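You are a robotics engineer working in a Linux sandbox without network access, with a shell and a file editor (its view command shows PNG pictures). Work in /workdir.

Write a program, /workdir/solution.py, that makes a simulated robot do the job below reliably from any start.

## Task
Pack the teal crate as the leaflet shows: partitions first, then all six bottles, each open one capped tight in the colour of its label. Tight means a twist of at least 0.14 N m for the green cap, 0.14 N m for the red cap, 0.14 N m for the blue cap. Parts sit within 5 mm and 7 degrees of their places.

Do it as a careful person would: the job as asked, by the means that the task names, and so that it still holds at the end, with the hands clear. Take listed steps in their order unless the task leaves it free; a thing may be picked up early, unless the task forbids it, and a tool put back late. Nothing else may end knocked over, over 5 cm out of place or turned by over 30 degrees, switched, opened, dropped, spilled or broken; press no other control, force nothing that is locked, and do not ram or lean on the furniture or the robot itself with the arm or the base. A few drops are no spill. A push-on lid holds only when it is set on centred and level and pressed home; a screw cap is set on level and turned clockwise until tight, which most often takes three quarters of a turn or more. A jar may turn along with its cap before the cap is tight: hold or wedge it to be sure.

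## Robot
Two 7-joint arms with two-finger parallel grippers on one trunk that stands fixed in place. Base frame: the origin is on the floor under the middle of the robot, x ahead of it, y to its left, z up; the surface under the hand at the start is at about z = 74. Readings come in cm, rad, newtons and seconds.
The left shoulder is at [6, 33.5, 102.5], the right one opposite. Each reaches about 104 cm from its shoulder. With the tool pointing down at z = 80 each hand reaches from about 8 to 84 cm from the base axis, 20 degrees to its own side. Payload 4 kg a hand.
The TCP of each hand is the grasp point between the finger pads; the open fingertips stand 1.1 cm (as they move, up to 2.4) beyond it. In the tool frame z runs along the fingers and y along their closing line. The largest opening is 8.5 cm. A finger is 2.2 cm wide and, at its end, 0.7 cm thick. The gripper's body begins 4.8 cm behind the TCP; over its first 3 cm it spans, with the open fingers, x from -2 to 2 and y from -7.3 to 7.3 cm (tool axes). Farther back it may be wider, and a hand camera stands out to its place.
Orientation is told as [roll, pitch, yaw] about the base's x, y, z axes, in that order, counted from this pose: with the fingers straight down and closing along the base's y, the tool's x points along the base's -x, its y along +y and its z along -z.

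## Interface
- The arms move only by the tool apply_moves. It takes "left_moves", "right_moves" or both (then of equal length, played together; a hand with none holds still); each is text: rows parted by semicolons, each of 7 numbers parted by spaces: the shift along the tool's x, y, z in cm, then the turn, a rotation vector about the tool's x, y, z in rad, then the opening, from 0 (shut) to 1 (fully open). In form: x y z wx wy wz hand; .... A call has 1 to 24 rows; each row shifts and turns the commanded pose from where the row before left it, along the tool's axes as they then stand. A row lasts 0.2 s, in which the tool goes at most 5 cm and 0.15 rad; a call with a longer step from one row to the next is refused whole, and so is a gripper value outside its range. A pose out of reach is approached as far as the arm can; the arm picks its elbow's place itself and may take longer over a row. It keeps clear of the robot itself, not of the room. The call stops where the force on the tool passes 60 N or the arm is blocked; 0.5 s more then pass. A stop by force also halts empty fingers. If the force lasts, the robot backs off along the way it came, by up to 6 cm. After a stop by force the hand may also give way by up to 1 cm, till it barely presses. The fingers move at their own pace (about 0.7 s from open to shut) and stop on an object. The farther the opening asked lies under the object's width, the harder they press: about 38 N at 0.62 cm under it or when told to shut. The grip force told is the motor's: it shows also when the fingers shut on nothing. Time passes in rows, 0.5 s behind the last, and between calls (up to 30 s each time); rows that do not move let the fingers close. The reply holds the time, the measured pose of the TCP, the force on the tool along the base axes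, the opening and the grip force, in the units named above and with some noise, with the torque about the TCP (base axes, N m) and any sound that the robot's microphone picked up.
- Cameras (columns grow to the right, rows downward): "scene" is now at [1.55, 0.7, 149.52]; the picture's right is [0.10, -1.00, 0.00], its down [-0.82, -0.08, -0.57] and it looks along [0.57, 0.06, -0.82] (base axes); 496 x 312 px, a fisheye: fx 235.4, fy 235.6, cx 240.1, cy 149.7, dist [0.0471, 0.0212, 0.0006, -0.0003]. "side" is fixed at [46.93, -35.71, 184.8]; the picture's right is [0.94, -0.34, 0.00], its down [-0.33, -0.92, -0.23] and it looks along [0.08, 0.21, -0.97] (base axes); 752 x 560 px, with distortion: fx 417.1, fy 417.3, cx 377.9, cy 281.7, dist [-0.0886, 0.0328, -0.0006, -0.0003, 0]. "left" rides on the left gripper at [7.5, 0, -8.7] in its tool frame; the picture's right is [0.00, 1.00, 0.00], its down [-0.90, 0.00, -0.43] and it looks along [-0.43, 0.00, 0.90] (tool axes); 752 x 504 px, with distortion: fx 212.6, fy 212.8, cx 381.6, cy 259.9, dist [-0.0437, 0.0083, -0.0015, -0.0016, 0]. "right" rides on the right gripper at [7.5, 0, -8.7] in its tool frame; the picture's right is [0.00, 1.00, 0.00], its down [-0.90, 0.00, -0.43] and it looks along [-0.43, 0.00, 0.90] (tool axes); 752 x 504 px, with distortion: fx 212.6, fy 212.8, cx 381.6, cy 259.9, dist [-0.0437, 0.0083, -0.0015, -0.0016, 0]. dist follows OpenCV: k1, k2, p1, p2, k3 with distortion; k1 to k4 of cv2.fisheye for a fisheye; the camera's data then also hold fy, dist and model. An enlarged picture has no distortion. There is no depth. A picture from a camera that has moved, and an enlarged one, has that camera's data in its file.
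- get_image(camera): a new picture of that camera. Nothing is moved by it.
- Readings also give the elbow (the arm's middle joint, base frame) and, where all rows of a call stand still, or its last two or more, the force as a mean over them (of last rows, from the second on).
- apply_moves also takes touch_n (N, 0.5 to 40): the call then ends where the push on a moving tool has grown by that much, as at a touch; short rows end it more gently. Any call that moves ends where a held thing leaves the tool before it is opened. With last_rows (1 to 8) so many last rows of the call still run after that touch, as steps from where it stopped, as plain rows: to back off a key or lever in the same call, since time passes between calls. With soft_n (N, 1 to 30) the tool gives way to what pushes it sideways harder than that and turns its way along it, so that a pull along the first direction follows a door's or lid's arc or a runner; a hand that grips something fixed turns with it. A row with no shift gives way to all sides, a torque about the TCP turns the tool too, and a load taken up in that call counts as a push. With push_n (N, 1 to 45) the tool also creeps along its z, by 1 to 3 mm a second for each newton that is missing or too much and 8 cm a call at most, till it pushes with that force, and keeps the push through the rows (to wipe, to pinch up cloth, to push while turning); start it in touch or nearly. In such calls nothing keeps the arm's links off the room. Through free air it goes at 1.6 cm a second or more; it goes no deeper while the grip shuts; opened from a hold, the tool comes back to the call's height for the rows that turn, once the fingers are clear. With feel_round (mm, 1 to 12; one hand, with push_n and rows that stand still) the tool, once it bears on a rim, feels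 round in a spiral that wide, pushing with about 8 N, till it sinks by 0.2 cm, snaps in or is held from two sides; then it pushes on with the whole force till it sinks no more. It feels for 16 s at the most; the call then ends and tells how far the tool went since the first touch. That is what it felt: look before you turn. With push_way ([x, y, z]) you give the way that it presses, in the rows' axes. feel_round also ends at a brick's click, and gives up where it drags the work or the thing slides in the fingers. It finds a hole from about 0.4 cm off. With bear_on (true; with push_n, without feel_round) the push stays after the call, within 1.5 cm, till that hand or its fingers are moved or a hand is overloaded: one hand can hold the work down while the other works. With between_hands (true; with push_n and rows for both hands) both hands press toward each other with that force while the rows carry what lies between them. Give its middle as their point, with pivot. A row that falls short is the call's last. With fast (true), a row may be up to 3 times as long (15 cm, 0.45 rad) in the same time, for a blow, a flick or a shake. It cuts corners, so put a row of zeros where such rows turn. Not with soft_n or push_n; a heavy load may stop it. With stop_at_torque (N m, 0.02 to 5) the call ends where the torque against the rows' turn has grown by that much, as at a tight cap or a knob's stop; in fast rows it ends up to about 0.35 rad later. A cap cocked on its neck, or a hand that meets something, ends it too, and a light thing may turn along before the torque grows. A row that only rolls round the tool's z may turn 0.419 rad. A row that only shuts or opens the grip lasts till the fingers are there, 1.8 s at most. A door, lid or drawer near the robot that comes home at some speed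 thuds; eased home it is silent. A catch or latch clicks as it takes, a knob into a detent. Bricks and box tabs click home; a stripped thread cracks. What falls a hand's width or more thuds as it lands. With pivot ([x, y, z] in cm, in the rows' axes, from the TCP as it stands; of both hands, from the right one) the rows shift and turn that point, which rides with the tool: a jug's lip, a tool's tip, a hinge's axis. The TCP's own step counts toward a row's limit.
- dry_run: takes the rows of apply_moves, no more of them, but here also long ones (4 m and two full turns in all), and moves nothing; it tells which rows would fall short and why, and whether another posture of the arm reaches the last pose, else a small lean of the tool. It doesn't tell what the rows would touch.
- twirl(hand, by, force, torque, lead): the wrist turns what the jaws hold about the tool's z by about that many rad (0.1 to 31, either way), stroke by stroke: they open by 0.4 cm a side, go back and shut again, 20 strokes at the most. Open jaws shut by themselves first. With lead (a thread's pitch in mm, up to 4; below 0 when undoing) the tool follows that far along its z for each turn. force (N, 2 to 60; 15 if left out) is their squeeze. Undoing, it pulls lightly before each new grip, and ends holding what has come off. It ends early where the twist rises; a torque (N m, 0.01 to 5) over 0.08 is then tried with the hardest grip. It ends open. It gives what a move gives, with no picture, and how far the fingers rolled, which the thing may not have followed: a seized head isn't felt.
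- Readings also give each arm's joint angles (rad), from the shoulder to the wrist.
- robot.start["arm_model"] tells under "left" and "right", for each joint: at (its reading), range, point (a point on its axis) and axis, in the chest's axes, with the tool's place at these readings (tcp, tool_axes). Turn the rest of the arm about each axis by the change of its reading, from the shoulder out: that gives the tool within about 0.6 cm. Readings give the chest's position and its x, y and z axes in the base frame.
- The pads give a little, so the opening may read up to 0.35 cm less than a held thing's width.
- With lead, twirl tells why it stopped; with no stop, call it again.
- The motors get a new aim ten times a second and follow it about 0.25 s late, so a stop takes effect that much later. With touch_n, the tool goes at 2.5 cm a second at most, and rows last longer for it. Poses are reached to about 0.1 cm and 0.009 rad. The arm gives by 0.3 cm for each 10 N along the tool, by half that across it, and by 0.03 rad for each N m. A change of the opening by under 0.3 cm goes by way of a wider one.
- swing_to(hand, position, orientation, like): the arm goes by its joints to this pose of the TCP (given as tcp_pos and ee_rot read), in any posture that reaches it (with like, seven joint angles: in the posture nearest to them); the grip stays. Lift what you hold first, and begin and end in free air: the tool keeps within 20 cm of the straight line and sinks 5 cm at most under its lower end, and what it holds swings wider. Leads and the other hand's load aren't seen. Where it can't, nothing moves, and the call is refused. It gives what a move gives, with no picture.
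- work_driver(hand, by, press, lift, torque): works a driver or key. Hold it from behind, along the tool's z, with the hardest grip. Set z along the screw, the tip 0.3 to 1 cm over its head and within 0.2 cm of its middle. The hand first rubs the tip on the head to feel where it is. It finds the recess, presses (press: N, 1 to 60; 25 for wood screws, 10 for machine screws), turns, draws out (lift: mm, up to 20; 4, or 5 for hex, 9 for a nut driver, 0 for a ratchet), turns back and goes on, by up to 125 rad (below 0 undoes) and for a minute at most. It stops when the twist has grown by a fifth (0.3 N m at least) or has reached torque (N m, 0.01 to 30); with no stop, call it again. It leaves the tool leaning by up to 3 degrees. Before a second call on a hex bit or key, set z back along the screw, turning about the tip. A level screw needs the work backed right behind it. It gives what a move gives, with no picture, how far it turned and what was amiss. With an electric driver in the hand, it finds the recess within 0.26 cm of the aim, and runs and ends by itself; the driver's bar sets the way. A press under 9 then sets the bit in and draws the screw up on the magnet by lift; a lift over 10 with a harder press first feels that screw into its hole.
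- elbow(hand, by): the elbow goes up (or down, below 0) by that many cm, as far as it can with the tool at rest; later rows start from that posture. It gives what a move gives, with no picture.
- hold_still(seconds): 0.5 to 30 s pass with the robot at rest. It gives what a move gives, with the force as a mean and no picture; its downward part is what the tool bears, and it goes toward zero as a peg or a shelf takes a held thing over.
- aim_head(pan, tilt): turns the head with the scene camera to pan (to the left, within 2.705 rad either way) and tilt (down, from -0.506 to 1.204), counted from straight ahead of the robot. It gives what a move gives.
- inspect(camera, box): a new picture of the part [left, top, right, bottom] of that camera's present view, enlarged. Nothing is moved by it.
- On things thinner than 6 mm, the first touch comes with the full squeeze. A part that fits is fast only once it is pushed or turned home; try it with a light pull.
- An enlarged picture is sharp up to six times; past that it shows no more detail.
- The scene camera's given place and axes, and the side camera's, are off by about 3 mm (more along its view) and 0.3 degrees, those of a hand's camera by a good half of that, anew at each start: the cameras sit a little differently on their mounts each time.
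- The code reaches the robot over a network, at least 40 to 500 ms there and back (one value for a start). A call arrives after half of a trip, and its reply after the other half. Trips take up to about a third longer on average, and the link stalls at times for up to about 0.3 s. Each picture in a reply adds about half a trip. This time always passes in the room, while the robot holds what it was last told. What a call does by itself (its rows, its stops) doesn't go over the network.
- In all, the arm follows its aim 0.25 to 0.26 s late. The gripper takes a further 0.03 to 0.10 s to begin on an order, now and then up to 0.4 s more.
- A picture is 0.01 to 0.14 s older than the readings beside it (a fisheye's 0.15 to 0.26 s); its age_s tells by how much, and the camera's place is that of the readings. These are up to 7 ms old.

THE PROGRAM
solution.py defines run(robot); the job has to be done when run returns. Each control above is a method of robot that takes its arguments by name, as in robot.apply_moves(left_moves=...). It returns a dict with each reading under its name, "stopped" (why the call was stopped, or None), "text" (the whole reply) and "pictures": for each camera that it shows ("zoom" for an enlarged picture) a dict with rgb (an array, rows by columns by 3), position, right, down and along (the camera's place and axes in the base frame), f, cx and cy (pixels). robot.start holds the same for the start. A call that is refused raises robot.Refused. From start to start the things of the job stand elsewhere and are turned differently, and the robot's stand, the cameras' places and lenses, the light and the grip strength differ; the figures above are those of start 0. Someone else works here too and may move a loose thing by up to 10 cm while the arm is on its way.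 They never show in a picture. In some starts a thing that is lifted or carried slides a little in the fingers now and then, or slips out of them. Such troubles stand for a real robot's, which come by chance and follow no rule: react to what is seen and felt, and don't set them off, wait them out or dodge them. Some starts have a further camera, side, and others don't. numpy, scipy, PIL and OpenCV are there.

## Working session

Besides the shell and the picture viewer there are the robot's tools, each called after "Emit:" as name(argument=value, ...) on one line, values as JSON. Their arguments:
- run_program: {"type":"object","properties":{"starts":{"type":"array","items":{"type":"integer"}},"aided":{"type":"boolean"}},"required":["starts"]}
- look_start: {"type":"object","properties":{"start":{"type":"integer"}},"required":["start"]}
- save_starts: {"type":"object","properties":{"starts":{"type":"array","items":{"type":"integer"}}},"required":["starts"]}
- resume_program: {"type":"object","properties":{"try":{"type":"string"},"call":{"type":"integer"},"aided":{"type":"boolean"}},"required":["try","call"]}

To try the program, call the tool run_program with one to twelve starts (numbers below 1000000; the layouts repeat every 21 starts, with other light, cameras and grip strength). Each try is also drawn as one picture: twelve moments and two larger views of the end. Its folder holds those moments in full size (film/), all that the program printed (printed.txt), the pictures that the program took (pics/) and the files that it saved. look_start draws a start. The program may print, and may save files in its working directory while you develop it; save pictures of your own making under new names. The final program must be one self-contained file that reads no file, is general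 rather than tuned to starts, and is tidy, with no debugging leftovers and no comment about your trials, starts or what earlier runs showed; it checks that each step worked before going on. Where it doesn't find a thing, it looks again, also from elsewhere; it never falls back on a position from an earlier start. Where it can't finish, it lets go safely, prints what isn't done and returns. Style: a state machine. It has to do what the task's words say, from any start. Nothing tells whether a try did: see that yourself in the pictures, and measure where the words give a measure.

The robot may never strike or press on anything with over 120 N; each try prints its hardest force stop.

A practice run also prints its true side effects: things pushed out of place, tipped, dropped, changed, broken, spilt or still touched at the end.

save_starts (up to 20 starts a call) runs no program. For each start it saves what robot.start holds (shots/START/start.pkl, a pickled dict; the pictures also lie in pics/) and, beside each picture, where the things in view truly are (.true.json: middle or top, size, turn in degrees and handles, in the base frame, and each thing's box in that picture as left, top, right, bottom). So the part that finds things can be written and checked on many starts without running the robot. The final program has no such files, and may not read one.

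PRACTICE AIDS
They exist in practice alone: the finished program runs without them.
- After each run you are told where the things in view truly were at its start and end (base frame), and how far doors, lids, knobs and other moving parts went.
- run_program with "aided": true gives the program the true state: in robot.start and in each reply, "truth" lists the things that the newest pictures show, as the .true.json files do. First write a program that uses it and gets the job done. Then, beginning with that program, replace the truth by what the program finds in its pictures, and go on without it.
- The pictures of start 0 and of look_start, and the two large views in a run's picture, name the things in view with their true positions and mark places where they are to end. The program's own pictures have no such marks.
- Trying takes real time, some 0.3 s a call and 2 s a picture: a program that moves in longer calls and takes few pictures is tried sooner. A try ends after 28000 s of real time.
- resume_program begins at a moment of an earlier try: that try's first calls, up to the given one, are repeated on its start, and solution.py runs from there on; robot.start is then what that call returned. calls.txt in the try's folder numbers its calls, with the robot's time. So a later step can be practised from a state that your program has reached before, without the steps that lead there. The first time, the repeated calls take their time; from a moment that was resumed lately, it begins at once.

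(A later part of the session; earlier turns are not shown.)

```bash
cd /workdir && cat src/1_model.py src/2_arm.py
```

```text
"""Packs the teal sauce crate as its leaflet shows: partitions, capped bottles, open bottles, caps.

Lengths are in cm, angles in rad. A pose is (x, y, z, roll, pitch, yaw) in the base frame; a frame is its
4 x 4 matrix. A thing's frame lies in the middle of its foot. A hand's frame lies in its TCP, with x pointing
away from its camera, y along the closing line and z up towards the wrist.
"""
import contextlib
import itertools
from dataclasses import dataclass, replace

import cv2
import numpy as np
from scipy import ndimage
from scipy.sparse.csgraph import dijkstra
from scipy.spatial.transform import Rotation

TABLE = 74.0
CLEAR = TABLE + 16.2            # whatever is above this passes over every bottle, also those in the crate
ALOFT = TABLE + 24.0            # a hand that swings at this height stays above every bottle
OVERHEAD = TABLE + 37.0         # and at this height so does whatever it holds
CRATE_FLOOR, CRATE_RIM = 0.5, 6.8
PITCH = 5.4                     # from one cell of the crate to the next
PLATE_HEIGHT, PLATE_THICKNESS = 6.0, 0.3
HOLDER_TOP, GROOVE_FLOOR, GROOVES = 2.0, 0.6, (-3.8, 0.0, 3.8)
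CAP_RADIUS, CAP_HEIGHT = 1.6, 1.6
CAP_LOOSE, CAP_HOME = 13.0, 12.7        # height of a cap's foot on its bottle, set on and screwed down
FULL_OPENING = 8.5
TURN = 2 * np.pi

# Name, colour of the contents, colour of label and cap, cell (column, row), whether it comes capped.
BOTTLES = (
    ("ketchup", "dark red", "white", (-1, 1), True),
    ("fish sauce", "brown", "yellow", (0, 1), True),
    ("chilli sauce", "orange", "black", (1, 1), True),
    ("vinegar", "cream", "green", (-1, -1), False),
    ("soy sauce", "black", "red", (0, -1), False),
    ("cooking oil", "gold", "blue", (1, -1), False),
)


# ---------------------------------------------------------------------------------------------- geometry

def frame(pose):
    pose = np.asarray(pose, float)
    flat = pose.reshape(-1, 6)
    result = np.tile(np.eye(4), (len(flat), 1, 1))
    result[:, :3, :3] = Rotation.from_euler("xyz", flat[:, 3:]).as_matrix()
    result[:, :3, 3] = flat[:, :3]
    return result.reshape(pose.shape[:-1] + (4, 4))


def at(x=0.0, y=0.0, z=0.0, roll=0.0, pitch=0.0, yaw=0.0):
    """Frames from pose parts, which may be arrays."""
    return frame(np.stack(np.broadcast_arrays(x, y, z, roll, pitch, yaw), -1))


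def pose_of(frames):
    angles = Rotation.from_matrix(frames[..., :3, :3].reshape(-1, 3, 3)).as_euler("xyz")
    return np.concatenate([frames[..., :3, 3], angles.reshape(frames.shape[:-2] + (3,))], -1)


def carried(frames, points):
    """Points given in the frames' axes, in the axes that the frames are given in."""
    return points @ np.swapaxes(frames[..., :3, :3], -1, -2) + frames[..., None, :3, 3]


def lifted(poses, rise):
    result = np.array(poses, float)
    result[..., 2] += rise
    return result


def nudged(frames, changes, pivots=None):
    """The frames after changes that are given in the pivots' axes, or else in level axes at the frames."""
    if pivots is None:
        pivots = at(*np.moveaxis(frames[..., :3, 3], -1, 0), yaw=np.arctan2(-frames[..., 0, 1], frames[..., 1, 1]))
    return pivots @ frame(changes) @ np.linalg.inv(pivots) @ frames


def levelled(place):
    """The frame tipped about its origin until the axis that is nearest to upright is so."""
    axis = place[:3, abs(place[2, :3]).argmax()]
    result = place.copy()
    result[:3, :3] = Rotation.align_vectors([(0, 0, np.sign(axis[2]))], [axis])[0].as_matrix() @ place[:3, :3]
    return result


def wrapped(angle):
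    return (angle + np.pi) % TURN - np.pi


def norm(vectors):
    return np.linalg.norm(vectors, axis=-1)


def distance(before, after):
    """How far a thing has moved, with a turn counted at 8 cm from its middle."""
    return norm(after[..., :3, 3] - before[..., :3, 3]) + 8 * norm(after[..., :3, 0] - before[..., :3, 0])


def ring(radius, z, count=12):
    angles = np.arange(count) * TURN / count
    return np.stack([radius * np.cos(angles), radius * np.sin(angles), np.full(count, z)], 1)


def grid(*axes):
    return np.array(list(itertools.product(*axes)), float)


def outline(half_x, half_y, z, spacing=0.7):
    xs, ys = (np.linspace(-half, half, int(2 * half / spacing) + 2) for half in (half_x, half_y))
    return np.vstack([grid(xs, (-half_y, half_y), [z]), grid((-half_x, half_x), ys, [z])])


def fingertips(opening):
    """How far the fingertips stand beyond the TCP; the fingers swing on an arc."""
    return np.sqrt(5.75 ** 2 - (opening / 2 - 0.57) ** 2) - 3.3


def hand_boxes(opening):
    """The half of a hand with y > 0 as boxes, each with its span in x, y and z."""
    pad, tip = opening / 2, -fingertips(opening)
    return np.array([
        [(-1.1, 1.1), (pad, pad + 0.75), (tip, tip + 0.6)],
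        [(-1.1, 1.1), (pad, pad + 1.3), (tip + 0.6, tip + 3.75)],
        [(-2.0, 2.0), (pad, min(pad + 3.5, 7.3)), (tip + 3.7, 4.8)],
        [(-2.2, 2.2), (0.0, 6.3 + pad / 4), (4.8, 7.8)],
        [(-4.4, 5.7), (0.0, 4.6), (7.8, 35.0)],
        [(-9.7, -3.7), (0.0, 2.2), (8.3, 11.7)],
        [(-7.5, 0.0), (0.0, 4.6), (15.0, 18.5)],
    ])


def hand_skin(opening, spacing=1.0):
    """Points along the edges of a hand's boxes."""
    points = []
    for box in hand_boxes(opening):
        for axis, (low, high) in enumerate(box):
            spans = list(box)
            spans[axis] = np.linspace(low, high, int((high - low) / spacing) + 2)
            points.append(grid(*spans))
    points = np.vstack(points)
    return np.vstack([points, points * (1, -1, 1)])


def clearance(poses, opening, obstacles):
    """The gap between a hand at each of the poses and the nearest obstacle point or the table."""
    frames, boxes = frame(poses), hand_boxes(opening)
    corners = hand_skin(opening, spacing=100)
    gaps = carried(frames, corners)[..., 2].min(-1) - TABLE + 0.5
    for index, inverse in enumerate(np.linalg.inv(frames)):
        local = carried(inverse, obstacles)
        local = local[(norm(local[:, :2]) < 12) & (local[:, 2] > -4.5)]
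        if len(local):
            local[:, 1] = abs(local[:, 1])
            outside = abs(local[:, None] - boxes.mean(2)) - np.ptp(boxes, axis=2) / 2
            gap = norm(np.maximum(outside, 0)) + np.minimum(outside.max(2), 0)
            gaps[index] = min(gaps[index], gap.min())
    return gaps


# ------------------------------------------------------------------------------------------------ things

BOARD = at(y=6.7, z=13.25, roll=1.103)      # the middle of the leaflet, which leans back from its front edge


@dataclass
class Piece:
    """A convex piece of a thing, of one colour."""
    colour: str
    corners: np.ndarray
    spots: np.ndarray           # points that show its colour
    facing: np.ndarray = None   # the way each spot faces, if another piece may hide it


def block(colour, half_x, half_y, low, high, spacing=3.0):
    spots = [outline(half_x - 0.1, half_y - 0.1, z, spacing) for z in (low, high)]
    return Piece(colour, grid((-half_x, half_x), (-half_y, half_y), (low, high)), np.vstack(spots))


def turned(colour, *profile):
    """A round piece from the radii and heights of its profile."""
    radii, heights = np.transpose(profile)
    slope = (radii[0] - radii[-1]) / np.ptp(heights)
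    spots = [ring(np.interp(z, heights, radii) - 0.04, z, 11) for z in heights[0] + np.ptp(heights) * np.array([0.2, 0.7])]
    return Piece(colour, np.vstack([ring(*point, 48) for point in profile]), np.vstack(spots),
                 np.tile(ring(1, slope, 11), (2, 1)))


def cap_piece(colour, foot):
    corners = [ring(radius, foot + z, 48) for radius, z in ((1.58, 0.05), (1.58, 1.43), (1.48, 1.58))]
    return Piece(colour, np.vstack(corners), np.vstack([ring(1.3, foot + z, 7) for z in (0.2, 1.5)]))


@dataclass(eq=False)
class Thing:
    name: str
    kind: str                   # leaflet, crate, holder, plate, bottle or cap
    colour: str                 # of a bottle: that of its label
    contents: str = ""
    length: float = 0.0
    capped: bool = False
    seat: np.ndarray = None     # its place in the crate's frame
    bottle: "Thing" = None      # the bottle that a cap belongs on
    frame: np.ndarray = None    # where it was last seen
    base: "Thing" = None        # the crate or holder that it stands in
    tight: bool = False
    failures: int = 0

    @property
    def position(self):
        return self.frame[:3, 3]

    @property
    def packed(self):
        return self.base is not None and self.base.kind == "crate"

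    @property
    def round(self):
        return self.kind in ("bottle", "cap")

    @property
    def fallen(self):
        """Whether it is a part that neither stands on the table nor is in the holder or in its place."""
        stands = self.round and self.frame[2, 2] > 0.999 and abs(self.position[2] - TABLE) < 0.1
        return self.seat is not None and self.base is None and not stands

    @property
    def middle(self):
        return self.frame @ at(z=self.height / 2)

    @property
    def height(self):
        return {"plate": PLATE_HEIGHT, "cap": CAP_HEIGHT, "bottle": CAP_HOME + CAP_HEIGHT}[self.kind]

    @property
    def width(self):
        """What the gripper reads when it holds the thing."""
        if self.kind == "plate":
            return PLATE_THICKNESS
        return 2.5 if self.kind == "bottle" and not self.capped else 3.15

    @property
    def ends(self):
        """The two ends of its foot, in its own frame."""
        return grid((-self.length / 2, self.length / 2), [0], [0])

    def is_over(self, crate):
        """Whether its middle lies in or above the crate."""
        return (abs(np.linalg.solve(crate.frame, self.middle)[:2, 3]) < (1.5 * PITCH, PITCH)).all()

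    def lose(self):
        self.frame, self.base, self.tight = None, None, False

    def rest(self):
        """Takes it to touch the table, or to stand or lie level on that or the holder, if it very nearly does."""
        axis, rise = (2, self.height / 2) if self.round else (1, PLATE_THICKNESS / 2)
        level = TABLE + rise + HOLDER_TOP * (self.middle[2, 3] - rise > TABLE + HOLDER_TOP / 2)
        if abs(self.frame[2, axis]) > 0.997 and abs(self.middle[2, 3] - level) < 0.35:
            middle = at(*self.middle[:3, 3]) if self.frame[2, 2] > 0.9 else levelled(self.middle)
            middle[2, 3] = level
            self.frame = middle @ at(z=-self.height / 2)
        elif self.skin()[:, 2].min() < TABLE + 0.4:
            self.frame = at(z=TABLE - self.skin()[:, 2].min()) @ self.frame

    def pieces(self):
        """What a camera sees of the thing."""
        if self.kind == "leaflet":
            return [Piece("paper", carried(BOARD, outline(21.0, 14.85, 0, 100)), carried(BOARD, outline(20.4, 14.3, 0, 3)))]
        if self.kind == "crate":
            return [block("teal", 8.18, 5.44, 0.0, 6.7), block("teal", 9.46, 3.56, 6.18, 6.58),
                    block("teal", 8.16, 5.68, 6.13, 6.66), block("teal", 8.16, 5.68, 0.25, 0.8)]
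        if self.kind == "holder":
            return [Piece("wood", grid((-8.47, 8.47), (-5.47, 5.47), (0.0, 1.98)),
                          grid(np.linspace(-8.1, 8.1, 10), (-5.1, -2.7, -1.1, 1.1, 2.7, 5.1), [2.0]))]
        if self.kind == "plate" and self.base:
            return [block("tan", self.length / 2 - 0.02, PLATE_THICKNESS / 2, 5.84, 5.84, spacing=0.4)]
        if self.kind == "plate":
            half = self.length / 2 - 0.02
            return [Piece("card", grid((-half, half), (-0.15, 0.15), (0.05, 5.9)),
                          grid(np.linspace(0.4 - half, half - 0.4, 10), [0], (0.45, 2.1, 3.9, 5.5)))]
        if self.kind == "cap":
            return [cap_piece(self.colour, 0.0)]
        return [turned(self.contents, (2.15, 0.5), (2.25, 4.15)), turned(self.colour, (2.32, 4.15), (2.32, 7.92)),
                turned(self.contents, (2.28, 7.92), (2.02, 9.0), (1.58, 10.35))
                ] + [cap_piece(self.colour, CAP_HOME)] * self.capped

    def solids(self):
        """The corners of convex solids that make up what the thing hides."""
        if self.kind == "crate":
            ends = grid((-8.1, -2.7, 2.7, 8.1), (-5.5, 0, 5.5), [0])[[0, 1, 2, 5, 8, 11, 10, 9, 6, 3, 0]]
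            solids = [np.vstack([wall, lifted(wall, CRATE_RIM)]) for wall in zip(ends, ends[1:])]
            solids += [grid((8.1 * side, 9.5 * side), (-3.6, 3.6), [6.5]) for side in (1, -1)]
        elif self.kind == "plate":
            solids = [grid((-self.length / 2, self.length / 2), (-0.15, 0.15), (0, PLATE_HEIGHT))]
        else:
            solids = [piece.corners for piece in self.pieces()]
        return [carried(self.frame, corners) for corners in solids]

    def surroundings(self, margin):
        """The corners of a box round the thing."""
        corners = np.vstack([piece.corners for piece in self.pieces()])
        low, high = corners.min(0) - margin, corners.max(0) + margin
        heights = (-margin, high[2]) if self.fallen else (0, high[2] - margin)
        return carried(self.frame, grid((low[0], high[0]), (low[1], high[1]), heights))

    def halo(self):
        """Points just outside its first piece."""
        if self.kind == "plate":
            return carried(at(z=PLATE_HEIGHT / 2, roll=np.pi / 2), outline(self.length / 2 + 0.7, 3.7, 0, 2.0))
        return ring(2.2, 0.8) if self.kind == "cap" else ring(3.0, 2.0)

    def plain_patch(self):
        """Points that look all alike if the thing is the right way up: a cap's top, or across from the slots.

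        Those of a partition come as a row of upright strokes for each slot.
        """
        if self.kind == "cap":
            return np.vstack([ring(radius, CAP_HEIGHT, 16) for radius in np.arange(0.6, 1.45, 0.08)])
        slots, heights = ((-PITCH / 2, PITCH / 2), (0.8, 2.4)) if self.length > 2 * PITCH else ([0], (3.6, 5.2))
        strokes = grid(np.linspace(-0.7, 0.7, 21), [0], np.linspace(*heights, 7)).reshape(21, 7, 3)
        return np.array([strokes + (x, 0, 0) for x in slots])

    def skin(self):
        """Points on the thing that a hand has to stay clear of."""
        if self.kind == "leaflet":
            points = [carried(BOARD, grid(np.linspace(-22, 22, 25), np.linspace(-15, 15.5, 18), [0.7]))]
        elif self.kind == "crate":
            points = [outline(8.25, 5.7, z) for z in (CRATE_RIM, 3.8, 1.0)] + [
                outline(7.95, 5.25, CRATE_RIM), grid((-9.5, 9.5), np.linspace(-3.6, 3.6, 9), [6.2]),
                grid((-3.2, -2.2, 2.2, 3.2), (-4.65, 4.65), [6.1]), grid((-7.35, 7.35), (-0.5, 0.5), [6.1])]
        elif self.kind == "holder":
            points = [grid(np.linspace(-8.5, 8.5, 18), np.linspace(-5.5, 5.5, 12), [2.0]), outline(8.5, 5.5, 0.6)]
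        elif self.kind == "plate":
            heights = (PLATE_HEIGHT, 4.5) if self.base else np.linspace(0, PLATE_HEIGHT, 7)
            points = [outline(self.length / 2, PLATE_THICKNESS / 2, z, 0.5) for z in heights]
        elif self.kind == "cap":
            points = [ring(radius, z) for radius, z in ((0.7, 1.6), (1.6, 1.6), (1.6, 0.8), (1.6, 0.0))]
        else:
            neck = ((0.7, 14.3), (1.6, 14.3), (1.6, 12.7)) if self.capped else ((1.3, 14.0), (1.5, 12.4))
            body = ((1.4, 11.0), (1.8, 10.0), (2.1, 9.0), (2.3, 7.8), (2.3, 5.2), (2.3, 2.6), (2.2, 0.2))
            points = [ring(radius, z) for radius, z in neck + body]
        return carried(self.frame, np.vstack(points))


def skins(things, *but):
    """The points that a hand has to stay clear of, from all things whose place is known but the given ones."""
    return np.vstack([np.zeros((1, 3))] + [thing.skin() for thing in things
                                           if thing.frame is not None and thing not in but])


def parts_list():
    """The partitions, bottles and caps, in the leaflet's order."""
    plates = [Thing("long partition", "plate", "tan", length=15.6, seat=at(z=CRATE_FLOOR))] + [
        Thing(f"{which} short partition", "plate", "tan", length=10.2,
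              seat=at(x=side * PITCH / 2, z=CRATE_FLOOR, yaw=np.pi / 2))
        for which, side in (("first", -1), ("second", 1))]
    bottles = [Thing(f"{name} bottle", "bottle", label, contents, capped=capped,
                     seat=at(column * PITCH, row * PITCH / 2, CRATE_FLOOR))
               for name, contents, label, (column, row), capped in BOTTLES]
    caps = [Thing(f"{bottle.colour} cap", "cap", bottle.colour, bottle=bottle, seat=bottle.seat @ at(z=CAP_HOME))
            for bottle in bottles if not bottle.capped]
    return plates + bottles + caps


class Trouble(Exception):
    """A step did not work out."""


# -------------------------------------------------------------------------------------------------- arms

class Arm:
    """One arm: its readings, its moves, and a model of its joints to rehearse moves with."""

    TO_TOOL = np.array([-1.0, 1.0, -1.0])       # from the hand's axes to those of the rows
    UPRIGHT = np.array([0.0, 0.5, 0.0, 1.3, 0.0, np.pi - 1.8, 0.0])
    WRIST = 30.95                               # from the TCP to the wrist

    def __init__(self, robot, name, readings):
        self.robot, self.name, self.readings = robot, name, readings
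        self.side = 1 if name == "left" else -1
        model = readings["arm_model"][name]
        chest = np.eye(4)
        chest[:3, :3], chest[:3, 3] = np.transpose(readings["chest axes"]), readings["chest position"]
        self.zero, self.limits = np.array(model["at"]), np.array(model["range"])
        self.points = carried(chest, np.array(model["point"]))
        self.axes = np.array(model["axis"]) @ chest[:3, :3].T
        self.axes /= norm(self.axes)[:, None]
        self.end = np.eye(4)
        self.end[:3, :3], self.end[:3, 3] = np.transpose(model["tool_axes"]) * self.TO_TOOL, model["tcp"]
        self.end = chest @ self.end
        self.shoulder = self.points[1]
        self.aim = self.unwound(self.reading("tcp_pos", "ee_rot"), self.joints)
        self.opening = FULL_OPENING
        self.load = self.hold = None            # the thing in the hand, and the hand's frame in that thing's frame
        self.grasp = None                       # how it was taken, and the way to put it down
        self.rest = self.unwound([40.0, 44.0 * self.side, TABLE + 36, 0.0, -0.4, -1.0 * self.side])
        self.rest_joints = self.posture(self.rest)

    # Readings

    def reading(self, *names):
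        return np.hstack([self.readings[f"{self.name}_{name}"] for name in names])

    @property
    def joints(self):
        return self.reading("joint angles")

    @property
    def width(self):
        return self.reading("grip_width")[0]

    @property
    def pose(self):
        return self.near_aim(self.reading("tcp_pos", "ee_rot"))

    @property
    def downwards(self):
        """The way down, in the axes of the rows."""
        return (-frame(self.aim)[2, :3] * self.TO_TOOL).tolist()

    @property
    def holding(self):
        """Whether the fingers stand as far apart as the load is wide."""
        return bool(self.load) and abs(self.width - self.grasp.width) < (0.17 if self.grasp.width < 1 else 0.35)

    def near_aim(self, poses):
        """The same poses with their yaw within half a turn of the present aim."""
        return np.concatenate([poses[..., :5], self.aim[5] + wrapped(poses[..., 5:] - self.aim[5])], -1)

    def unwound(self, poses, joints=None):
        """The same poses with the yaw that keeps the last joint within its range, or that goes with its angle."""
        poses = np.array(poses, float)
        out = poses[..., :3] - self.shoulder
        middle = np.arctan2(out[..., 1], out[..., 0]) + np.pi - (0 if joints is None else self.side * joints[6])
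        poses[..., 5] = middle + wrapped(poses[..., 5] - middle)
        return poses

    # Model

    def chain(self, joints):
        """For each set of joint angles: the hand's frame, and a point on each joint's axis and its direction."""
        total = np.tile(np.eye(4), (len(joints), 1, 1))
        points, axes = np.empty((2, len(joints), 7, 3))
        for index, (point, axis) in enumerate(zip(self.points, self.axes)):
            points[:, index], axes[:, index] = total[:, :3, :3] @ point + total[:, :3, 3], total[:, :3, :3] @ axis
            step = np.tile(np.eye(4), (len(joints), 1, 1))
            step[:, :3, :3] = Rotation.from_rotvec(np.outer(joints[:, index] - self.zero[index], axis)).as_matrix()
            step[:, :3, 3] = point - step[:, :3, :3] @ point
            total = total @ step
        return total @ self.end, points, axes

    def links(self, joints):
        """Points along the arm from its shoulder to its gripper, for each set of joint angles."""
        points = self.chain(joints.reshape(-1, 7))[1][:, (1, 3, 5, 6)]
        points = [points[:, :-1] + share * np.diff(points, axis=1) for share in np.linspace(0, 1, 6)]
        return np.concatenate(points, 1).reshape(joints.shape[:-1] + (-1, 3))

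    def follow(self, joints, goals):
        """One step of least joint motion towards the goal frames, and how far off they were."""
        hand, points, axes = self.chain(joints)
        jacobian = np.concatenate([np.cross(axes, hand[:, None, :3, 3] - points) / 100, axes], 2)
        turn = Rotation.from_matrix(goals[:, :3, :3] @ np.swapaxes(hand[:, :3, :3], 1, 2)).as_rotvec()
        error = np.hstack([(goals[:, :3, 3] - hand[:, :3, 3]) / 100, turn])
        weights = np.linalg.solve(np.swapaxes(jacobian, 1, 2) @ jacobian + 3e-5 * np.eye(6), error[..., None])
        return joints + np.clip((jacobian @ weights)[..., 0], -0.5, 0.5), 100 * norm(error)

    def rehearse(self, routes, joints=None):
        """Plays routes of poses through, from the given joint angles or else from an elbow-up posture.

        Returns the joint angles at each pose and each route's strain, infinite where the arm cannot follow.
        """
        count = len(routes)
        from_upright = joints is None
        joints = np.tile(self.UPRIGHT if from_upright else joints, (count, 1))
        last = self.unwound(pose_of(self.chain(joints[:1])[0]), joints[0])
        postures, room = [], np.full((count, 7), np.inf)
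        for goal in np.swapaxes(routes, 0, 1):
            way = goal - last
            steps = int(max(norm(way[:, :3]).max() / 7, abs(way[:, 3:]).max() / 0.35)) + 1
            for share in np.append(np.arange(1, steps + 1) / steps, [1, 1]):
                goals = frame(last + share * way)
                joints, miss = self.follow(self.follow(joints, goals)[0], goals)
                if postures or (not from_upright and share > 0.3) or share == 1:
                    room = np.minimum(room, np.minimum(joints - self.limits[:, 0], self.limits[:, 1] - joints))
            room[miss > 0.1] = 0
            postures.append(joints)
            last = goal
        strain = 12 * (np.maximum(0.5 - room, 0) ** 2).sum(1)
        return np.stack(postures, 1), np.where(room.min(1) > 0.13, strain, np.inf)

    def posture(self, pose):
        """Joint angles for the pose, with the elbow up."""
        postures, strain = self.rehearse(pose[None, None])
        if np.isinf(strain[0]):
            raise Trouble(f"the {self.name} hand does not reach {pose[:3].round()}")
        return postures[0, 0]

    def aloft(self, poses, rise=0.0):
        """The poses at a height from which the arm may swing, and higher by at least the given rise."""
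        return self.eased(lifted(poses, np.maximum(ALOFT - poses[..., 2], rise)))

    def overhead(self, pose):
        """The pose at a height from which the arm may swing with a load."""
        return self.eased(lifted(pose, max(OVERHEAD - pose[2], 0)))

    def eased(self, poses, reach=70.5):
        """The poses, tipped outwards about the TCP as far as it takes to bring the wrist within reach."""
        frames = frame(poses)
        out = frames[..., :3, 3] - self.shoulder
        axis = np.cross(out, (0, 0, 1))
        axis /= norm(axis)[..., None]
        for _ in range(40):
            too_far = norm(out + self.WRIST * frames[..., :3, 2]) > reach
            if not too_far.any():
                break
            tip = Rotation.from_rotvec((0.02 * too_far[..., None] * axis).reshape(-1, 3)).as_matrix()
            frames[..., :3, :3] = tip.reshape(frames.shape[:-2] + (3, 3)) @ frames[..., :3, :3]
        result = pose_of(frames)
        result[..., 5] = poses[..., 5] + wrapped(result[..., 5] - poses[..., 5])
        return result

    # Moves

    def call(self, control, **arguments):
        reply = getattr(self.robot, control)(**arguments)
        self.readings.update(reply)
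        if self.load:
            self.load.frame = frame(self.pose) @ np.linalg.inv(self.hold)
        return reply

    def move(self, *poses, pace=2.5, spin=0.13, opening=None, **options):
        """Goes through the poses by so many cm and rad a row (pace may be one for each). Tells why it stopped."""
        path = [self.aim]
        for pose, step in zip(poses, np.broadcast_to(pace, len(poses))):
            way = pose - path[-1]
            count = int(max(norm(way[:3]) / step, norm(way[3:]) / spin)) + 1
            path += list(path[-1] + np.outer(np.arange(1, count + 1) / count, way))
        if opening is not None:
            self.opening = opening
        frames = frame(path)
        steps = np.linalg.inv(frames[:-1]) @ frames[1:]
        rows = np.column_stack([steps[:, :3, 3] * self.TO_TOOL,
                                Rotation.from_matrix(steps[:, :3, :3]).as_rotvec() * self.TO_TOOL,
                                np.full(len(steps), self.opening / FULL_OPENING)])
        for first in range(0, len(rows), 24):
            text = ";".join(" ".join(f"{value:.5f}" for value in row) for row in rows[first:first + 24])
            stopped = self.call("apply_moves", **{f"{self.name}_moves": text}, **options)["stopped"]
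            self.aim = path[min(first + 24, len(rows))]
            if stopped:
                self.resync(path[first:first + 25])
                return stopped
        if "push_n" in options or norm((self.pose - self.aim)[:3]) > 0.6:
            self.aim = self.pose
        return None

    def resync(self, path):
        """Takes the measured pose, which lies somewhere on the path, as the aim."""
        self.aim = min(path, key=lambda pose: abs(wrapped(pose[5] - self.pose[5])))
        self.aim = self.pose

    def go(self, *poses, **options):
        """A move through free air that has to arrive."""
        stopped = self.move(*poses, **options)
        if stopped or norm((self.pose - poses[-1])[:3]) > 1.0:
            raise Trouble(f"the {self.name} hand did not get through: {stopped or 'out of reach'}")

    def settle(self, pose, tolerance=0.05):
        """Goes to the pose and takes out what error is left."""
        self.go(pose, pace=1.0)
        for _ in range(3):
            self.wait()
            error = pose - self.pose
            if norm(error[:3]) + 5 * norm(error[3:]) < 2 * tolerance:
                break
            self.move(self.aim + 0.8 * error)
            self.aim = np.array(pose)

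    def take(self, thing, grasp):
        """Shuts the fingers on the thing."""
        self.grip(0)
        self.load, self.grasp, self.hold = thing, grasp, grasp.hold
        if not self.holding:
            raise Trouble(f"the fingers of the {self.name} hand shut to {self.width} cm")

    def grip(self, opening):
        return self.move(self.aim, opening=opening)

    def wait(self, seconds=0.5):
        self.call("hold_still", seconds=seconds)

    def halfway(self, joints):
        """The posture halfway to the given one, raised so that the hand does not sag."""
        postures = np.linspace(self.joints, joints, 3)
        hands, points, axes = self.chain(postures)
        sag = max(hands[::2, 2, 3].mean() - hands[1, 2, 3], 0)
        rises = np.cross(axes[1], hands[1, :3, 3] - points[1])[:, 2]
        return np.clip(postures[1] + sag * rises / (rises @ rises), *(self.limits + (0.1, -0.1)).T)

    def swing(self, pose, joints):
        """Goes by the joints to the pose, into the posture next to the given one; in stages if that is refused."""
        for _ in range(6):
            joints = self.follow(joints[None], frame(pose)[None])[0][0]
        try:
            self.call("swing_to", hand=self.name, position=pose[:3].tolist(),
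                      orientation=wrapped(pose[3:]).tolist(), like=joints.tolist())
        except self.robot.Refused as refusal:
            if abs(joints - self.joints).max() < 0.5:
                raise Trouble(f"the {self.name} arm cannot swing there: {refusal}")
            stage = self.halfway(joints)
            self.swing(pose_of(self.chain(stage[None])[0][0]), stage)
            self.swing(pose, joints)
        self.aim = self.unwound(pose, self.joints)
        if norm((self.pose - self.aim)[:3]) > 1.0:
            self.aim = self.unwound(self.pose, self.joints)
            raise Trouble(f"the {self.name} arm did not end its swing")
```

```bash
cd /workdir && cat src/3_sight.py
```

```text
# ------------------------------------------------------------------------------------------------- sight

# Hue and its tolerance in degrees, then the ranges of saturation and brightness, with the table as white.
COLOURS = {
    "teal": (176, 17, (0.25, 2), (0.1, 2)),
    "green": (129, 20, (0.25, 2), (0.2, 2)),
    "blue": (220, 20, (0.25, 2), (0.2, 2)),
    "red": (0, 10, (0.4, 2), (0.35, 2)),
    "yellow": (51, 12, (0.4, 2), (0.5, 2)),
    "white": (0, 180, (-1, 0.16), (0.6, 3)),
    "paper": (0, 180, (-1, 0.14), (1.15, 3)),
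    "black": (0, 180, (-1, 0.14), (-1, 0.48)),
    "dark red": (2, 9, (0.27, 0.65), (0.35, 1.1)),
    "brown": (19, 10, (0.17, 0.48), (0.3, 0.8)),
    "orange": (16, 7, (0.35, 2), (0.55, 2)),
    "cream": (52, 25, (0.07, 0.22), (0.6, 1.5)),
    "gold": (44, 8, (0.3, 0.75), (0.55, 2)),
    "wood": (32, 10, (0.2, 0.55), (0.15, 1.5)),
    "tan": (34, 11, (0.12, 0.27), (0.55, 1.5)),
    "card": (38, 17, (0.1, 0.28), (0.4, 1.5)),
}


def shades(rgb):
    """Colours as two parts of chroma and a brightness."""
    red, green, blue = np.moveaxis(rgb, -1, 0)
    return red - (green + blue) / 2, 0.866 * (green - blue), np.maximum(np.maximum(red, green), blue)


def likeness(rgb, colour):
    """From 0 to 1: how well the colours match the named one."""
    def within(value, span, soft):
        return np.clip(np.minimum(value - span[0], span[1] - value) / soft + 0.7, 0, 1)

    hue, tolerance, saturation, brightness = COLOURS[colour]
    reddish, yellowish, bright = shades(rgb)
    off_hue = abs(wrapped(np.arctan2(yellowish, reddish) - np.radians(hue)))
    return (within(np.degrees(off_hue), (-180, tolerance + 2), 8) * within(bright, brightness, 0.15)
            * within(np.hypot(reddish, yellowish) / (bright + 0.1), saturation, 0.06))


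def camera_frame(data):
    result = np.eye(4)
    result[:3] = np.column_stack([data["right"], data["down"], data["along"], data["position"]])
    return result


class Picture:
    """An enlarged picture with its camera, and maps of what the robot and other things hide in it."""

    def __init__(self, data, camera, robot_solids):
        self.camera, self.focal, self.middle = camera, data["f"], np.array([data["cx"], data["cy"]])
        self.rgb = np.float32(data["rgb"])
        self.size = np.array(self.rgb.shape[1::-1])
        self.blind = self.painted(robot_solids, lambda corners: 1.0) > 0
        self.hide_behind([], [])
        self.maps = {}

    def project(self, points):
        local = (points - self.camera[:3, 3]) @ self.camera[:3, :3]
        return local[..., :2] / np.maximum(local[..., 2:], 1) * self.focal + self.middle

    def nearness(self, points):
        return 1 / (1 + norm(points[..., :2] - self.camera[:2, 3]))

    def painted(self, solids, value):
        """A map of the highest value of the convex solids that cover each pixel."""
        image = np.zeros(self.rgb.shape[:2], np.float32)
        for corners in sorted(solids, key=value):
            if ((corners - self.camera[:3, 3]) @ self.camera[:3, 2]).min() > 0.3:
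                hull = cv2.convexHull(np.int32(np.clip(self.project(corners), -3e4, 3e4)))
                cv2.fillConvexPoly(image, hull, value(corners))
        return cv2.dilate(image, np.ones((7, 7)))

    def hide_behind(self, solids, lookalikes):
        """Seen from above, a solid hides what lies lower than its top and beyond its near side.

        Where a look-alike shows, nothing can be told.
        """
        self.unclear = self.blind | (self.painted(lookalikes, lambda corners: 1.0) > 0)
        self.tops = self.painted(solids, lambda corners: corners[:, 2].max())
        self.fronts = self.painted(solids, lambda corners: self.nearness(
            np.clip(self.camera[:3, 3], corners.min(0), corners.max(0))))

    def read(self, image, points):
        """The image's values where the points show, and whether they do show."""
        pixels = np.rint(self.project(points)).astype(int)
        inside = np.clip(pixels, 3, self.size - 4)
        place = inside[..., 1], inside[..., 0]
        hidden = (self.tops[place] > points[..., 2] + 0.45) & (self.fronts[place] > self.nearness(points))
        return image[place], (inside == pixels).all(-1) & ~hidden & ~self.unclear[place]

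    def table_colour(self):
        """The colour of the bare table, or None if too little of it shows."""
        colours, shown = self.read(self.rgb, grid(np.arange(42, 86, 0.7), np.arange(-54, 48, 0.7), [TABLE]))
        bright = colours.mean(1)
        grey = shown & (np.ptp(colours, axis=1) < 0.22 * bright) & (bright > 70)
        if grey.sum() < 25:
            return None
        return np.median(colours[grey & (bright >= np.percentile(bright[grey], 40))], 0)

    def colour_map(self, colour):
        if colour not in self.maps:
            self.maps[colour] = cv2.blur(likeness(self.rgb, colour), (3, 3))
        return self.maps[colour]

    def contour(self, pieces, place):
        """Points on the outlines that show of the pieces, the way out in the picture, and the colours either side."""
        pieces = sorted(pieces, key=lambda piece: norm(carried(place, piece.corners).mean(0) - self.camera[:3, 3]))
        polygons = []
        for piece in pieces:
            pixels = self.project(carried(place, piece.corners))
            order = cv2.convexHull(np.float32(pixels), returnPoints=False)[:, 0]
            sides = np.roll(pixels[order], -1, 0) - pixels[order]
            outwards = sides[:, ::-1] * (1, -1) / (norm(sides)[:, None] + 1e-9)
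            polygons.append((piece.corners[order], norm(sides), outwards, (outwards * pixels[order]).sum(1)))
        found, names = [], np.array([piece.colour for piece in pieces])
        plain = len(set(names)) == 1
        for index, (corners, lengths, outwards, _) in enumerate(polygons):
            counts = np.clip(lengths // 4, 8 if len(lengths) == 4 else 1, 40).astype(int)
            side = np.repeat(np.arange(len(counts)), counts)
            share = np.concatenate([(np.arange(count) + 0.5) / count for count in counts])[:, None]
            points = corners[side] * (1 - share) + np.roll(corners, -1, 0)[side] * share
            shown = self.read(self.blind, carried(place, points))[1]
            beside = self.project(carried(place, points)) + 0.5 * outwards[side]
            within = np.array([(beside @ normals.T < limits).all(1) for _, _, normals, limits in polygons])
            within[index] = False
            shown &= ~within[:None if plain else index].any(0)
            colours = np.where(within.any(0), names[within.argmax(0)], "")
            colours = np.column_stack([np.full(len(side), names[index]), colours])
            found.append((points[shown], outwards[side][shown], colours[shown]))
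        return [np.concatenate(part) for part in zip(*found)]

    def edges(self, pixels, outwards, colours, reach):
        """Along a line across each outline point: how far out each step in colour lies, and how well it fits."""
        offsets = np.arange(-reach - 5.0, reach + 6)
        lines = pixels[:, None] + offsets[:, None] * outwards[:, None]
        rgb = np.mean([cv2.remap(self.rgb, np.float32(lines + shift * outwards[:, None, ::-1] * (1, -1)), None,
                                 cv2.INTER_LINEAR, borderMode=cv2.BORDER_REPLICATE) for shift in (-1.5, 0, 1.5)], 0)
        reddish, yellowish, bright = shades(rgb)
        slopes = ndimage.gaussian_filter1d([reddish, yellowish, 0.7 * rgb.mean(2)], 1.0, axis=2, order=1)
        step = np.linalg.norm(slopes, axis=0)
        before, after = np.roll(step, 1, 1), np.roll(step, -1, 1)
        peak = (step > before) & (step >= after) & (abs(offsets) <= reach)
        like = np.zeros_like(step)
        for sign, names in zip((1, -1), colours.T):
            for colour in set(names) - {""}:
                like[names == colour] += sign * likeness(rgb[names == colour], colour)
        like = ndimage.uniform_filter1d(like, 3, axis=1)
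        leaves = np.clip(np.roll(like, 3, 1) - np.roll(like, -3, 1), 0, 1)
        contrast = (step / (bright + 0.2)) ** 2
        return (offsets + peak * (after - before) / (2 * (2 * step - before - after) + 1e-9),
                peak * contrast / (contrast + 0.02 ** 2) * (0.3 + 0.7 * leaves))


def colour_scores(pieces, frames, pictures):
    """From 0 to 1 for each frame: how well the pictures show the pieces' colours there. What is hidden counts 0.25."""
    scores, weights = [], []
    for piece in pieces:
        points = carried(frames, piece.spots)
        matches, count, faced = np.zeros((3,) + points.shape[:2])
        for picture in pictures:
            like, shown = picture.read(picture.colour_map(piece.colour), points)
            facing = True
            if piece.facing is not None:
                ray = picture.camera[:3, 3] - points
                square = (piece.facing @ np.swapaxes(frames[:, :3, :3], 1, 2) * ray).sum(2) / norm(ray)
                facing = np.clip(2.5 * square - 0.25, 0, 1)
            matches, count, faced = matches + like * shown * facing, count + shown * facing, np.maximum(faced, facing)
        scores.append((((matches + 0.0075) / (count + 0.03) * faced).sum(1) + 0.125) / (faced.sum(1) + 0.5))
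        weights.append(np.clip(faced.mean(1), 0.01, 0.35))
    return np.exp(np.average(np.log(scores), 0, np.array(weights)))


@dataclass
class Fit:
    change: np.ndarray
    error: np.ndarray           # of each part of the change
    quality: float              # from 0 to 1: how much of the outline lies on fitting edges
    points: int


def align(pieces, pictures, place, spread):
    """Lays the pieces' outlines on the pictures' edges.

    place(change, picture) gives the pieces' frame after a change, whose parts may be off by the given spread.
    """
    spread = np.array(spread, float)
    free = np.diag(spread)[spread > 0]
    amounts, fit = np.zeros(len(free)), Fit(0 * spread, spread, 0.0, 0)
    for share in (1.0, 0.15):
        lines = []
        for picture in pictures:
            now = place(amounts @ free, picture)
            points, outwards, colours = picture.contour(pieces, now)
            if len(points):
                pixels = picture.project(carried(now, points))
                moved = [picture.project(carried(place(amounts @ free + step / 100, picture), points)) for step in free]
                lines.append((picture, pixels, outwards, colours, 100 * ((moved - pixels) * outwards).sum(2).T))
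        if not lines:
            break
        slopes = np.vstack([line[-1] for line in lines])
        reach = int(np.clip(2 * share * norm(slopes).max(), 4, 70))
        offsets, strength = map(np.vstack, zip(*[line[0].edges(*line[1:4], reach) for line in lines]))
        width = max(reach / 12, 1.0)
        step = best_guess(slopes, strength, width) if share == 1 else 0 * amounts
        for sigma in np.geomspace(width + 1, 1.0, 6):
            match = strength * np.exp(-0.5 * ((offsets - (slopes @ step)[:, None]) / sigma) ** 2)
            weights = match / (match.sum(1, keepdims=True) + 0.3) / 4
            certainty = (slopes.T * weights.sum(1)) @ slopes + np.eye(len(free))
            step = np.linalg.solve(certainty, slopes.T @ (weights * offsets).sum(1) - amounts)
        amounts = amounts + step
        fit = Fit(amounts @ free, np.sqrt(np.diag(np.linalg.inv(certainty))) @ free,
                  match.max(1).sum() / (len(slopes) + 8), len(slopes))
    return fit


def best_guess(slopes, strength, width):
    """Out of many changes, the one that brings most outline points onto edges."""
    table = ndimage.gaussian_filter1d(ndimage.maximum_filter1d(strength, int(2 * width) | 1, axis=1), width, axis=1)
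    guesses = np.random.default_rng(0).normal(size=(1500, slopes.shape[1])) * np.linspace(0, 1.2, 1500)[:, None] ** 0.5
    columns = np.clip(np.rint(slopes @ guesses.T).astype(int) + table.shape[1] // 2, 0, table.shape[1] - 1)
    return guesses[(np.take_along_axis(table, columns, 1).sum(0) - 0.3 * norm(guesses) ** 2).argmax()]


@dataclass
class Sighting:
    frame: np.ndarray
    colour: float               # from 0 to 1: how well the colours fit
    fit: Fit

    @property
    def score(self):
        return self.colour * self.fit.quality


def sight(pieces, pictures, start, spread, pivot=None):
    """Where the pieces fit the pictures best, within the given spread of the frame."""
    fit = align(pieces, pictures, lambda change, _: nudged(start, change, pivot), spread)
    found = nudged(start, fit.change, pivot)
    return Sighting(found, colour_scores(pieces, found[None], pictures)[0], fit)


def seek(pieces, pictures, frames, spread):
    """Picks the most likely of many frames by colour, and the best of those by the outline."""
    noise = np.random.default_rng(0).normal(size=(80, 6)) * spread
    scores, sightings = colour_scores(pieces, frames, pictures), []
    enough = 0.7 * scores.max()
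    while len(sightings) < 4 and scores.max() >= enough:
        start = frames[scores.argmax()]
        scores[distance(frames, start) < 6 * max(spread)] = -1
        for share in (1.0, 0.5):
            near = nudged(start, share * noise)
            start = near[colour_scores(pieces, near, pictures).argmax()]
        sightings.append(sight(pieces, pictures, start, spread))
    return max(sightings, key=lambda sighting: sighting.score)


def seek_tumbled(thing, pictures, points):
    """Like seek, for a thing that lies any way round: where it was last seen, or at one of the points."""
    random, pieces = np.random.default_rng(0), thing.pieces()
    corners = np.vstack([piece.corners for piece in pieces])[::5 if thing.round else 1]
    around = [Piece(pieces[0].colour, None, thing.halo())]
    middle, unit = at(z=thing.height / 2), np.array([1, 1, 1, 0.25, 0.25, 0.25])

    def on_table(frames):
        frames[:, 2, 3] += np.maximum(TABLE - carried(frames, corners)[..., 2].min(1), 0)
        return frames

    def rate(frames):
        return colour_scores(pieces, frames, pictures) * (1 - 0.8 * colour_scores(around, frames, pictures))

    glow = colour_scores([Piece(pieces[0].colour, None, np.zeros((1, 3)))], at(*points.T), pictures)
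    frames = at(*np.repeat(points[np.argsort(-glow - 0.1 * random.random(len(glow)))[:400]], 40, 0).T)
    frames[:, :3, :3] = Rotation.random(len(frames), random).as_matrix()
    frames = on_table(frames @ at(*-pieces[0].corners.mean(0)))
    scores, starts, sightings = rate(frames), [] if thing.frame is None else [thing.frame], []
    for _ in range(14):
        start = frames[scores.argmax()]
        scores[distance(frames, start) < 8] = -1
        for share in np.geomspace(1.3, 0.2, 9):
            changes = np.vstack([np.zeros(6), share * unit * random.normal(size=(150, 6))])
            near = on_table(nudged(start, changes, start @ middle))
            start = near[rate(near).argmax()]
        starts += [start, levelled(start @ middle) @ np.linalg.inv(middle)]
    for start in starts:
        start = sight(pieces, pictures, start, 0.5 * unit, start @ middle).frame
        sightings.append(sight(pieces, pictures, start, 0.2 * unit, start @ middle))
    return max(sightings, key=lambda sighting: sighting.score)


def unevenness(pictures, points):
    """How much the brightness varies among the points."""
    spreads = []
    for picture in pictures:
        colours, shown = picture.read(picture.rgb, points)
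        if shown.mean() > 0.5:
            bright = colours[shown].mean(1)
            spreads.append(bright.std() / bright.mean())
    return np.median(spreads) if spreads else 0.0


def slottedness(pictures, plate, place):
    """How clearly slots show where the partition has none if it lies as the frame says."""
    total = 0.0
    for picture in pictures:
        ray = picture.camera[:3, 3] - place[:3, 3]
        for strokes in plate.plain_patch():
            colours, shown = picture.read(picture.rgb, carried(place, strokes))
            if shown.mean() > 0.7:
                row = colours.mean(1)
                trend = np.linspace(row[:4].mean(0), row[-4:].mean(0), len(row))
                total += min(norm(row - trend).std() / row.mean(), 0.2) * abs(ray @ place[:3, 1]) / norm(ray)
    return total
```

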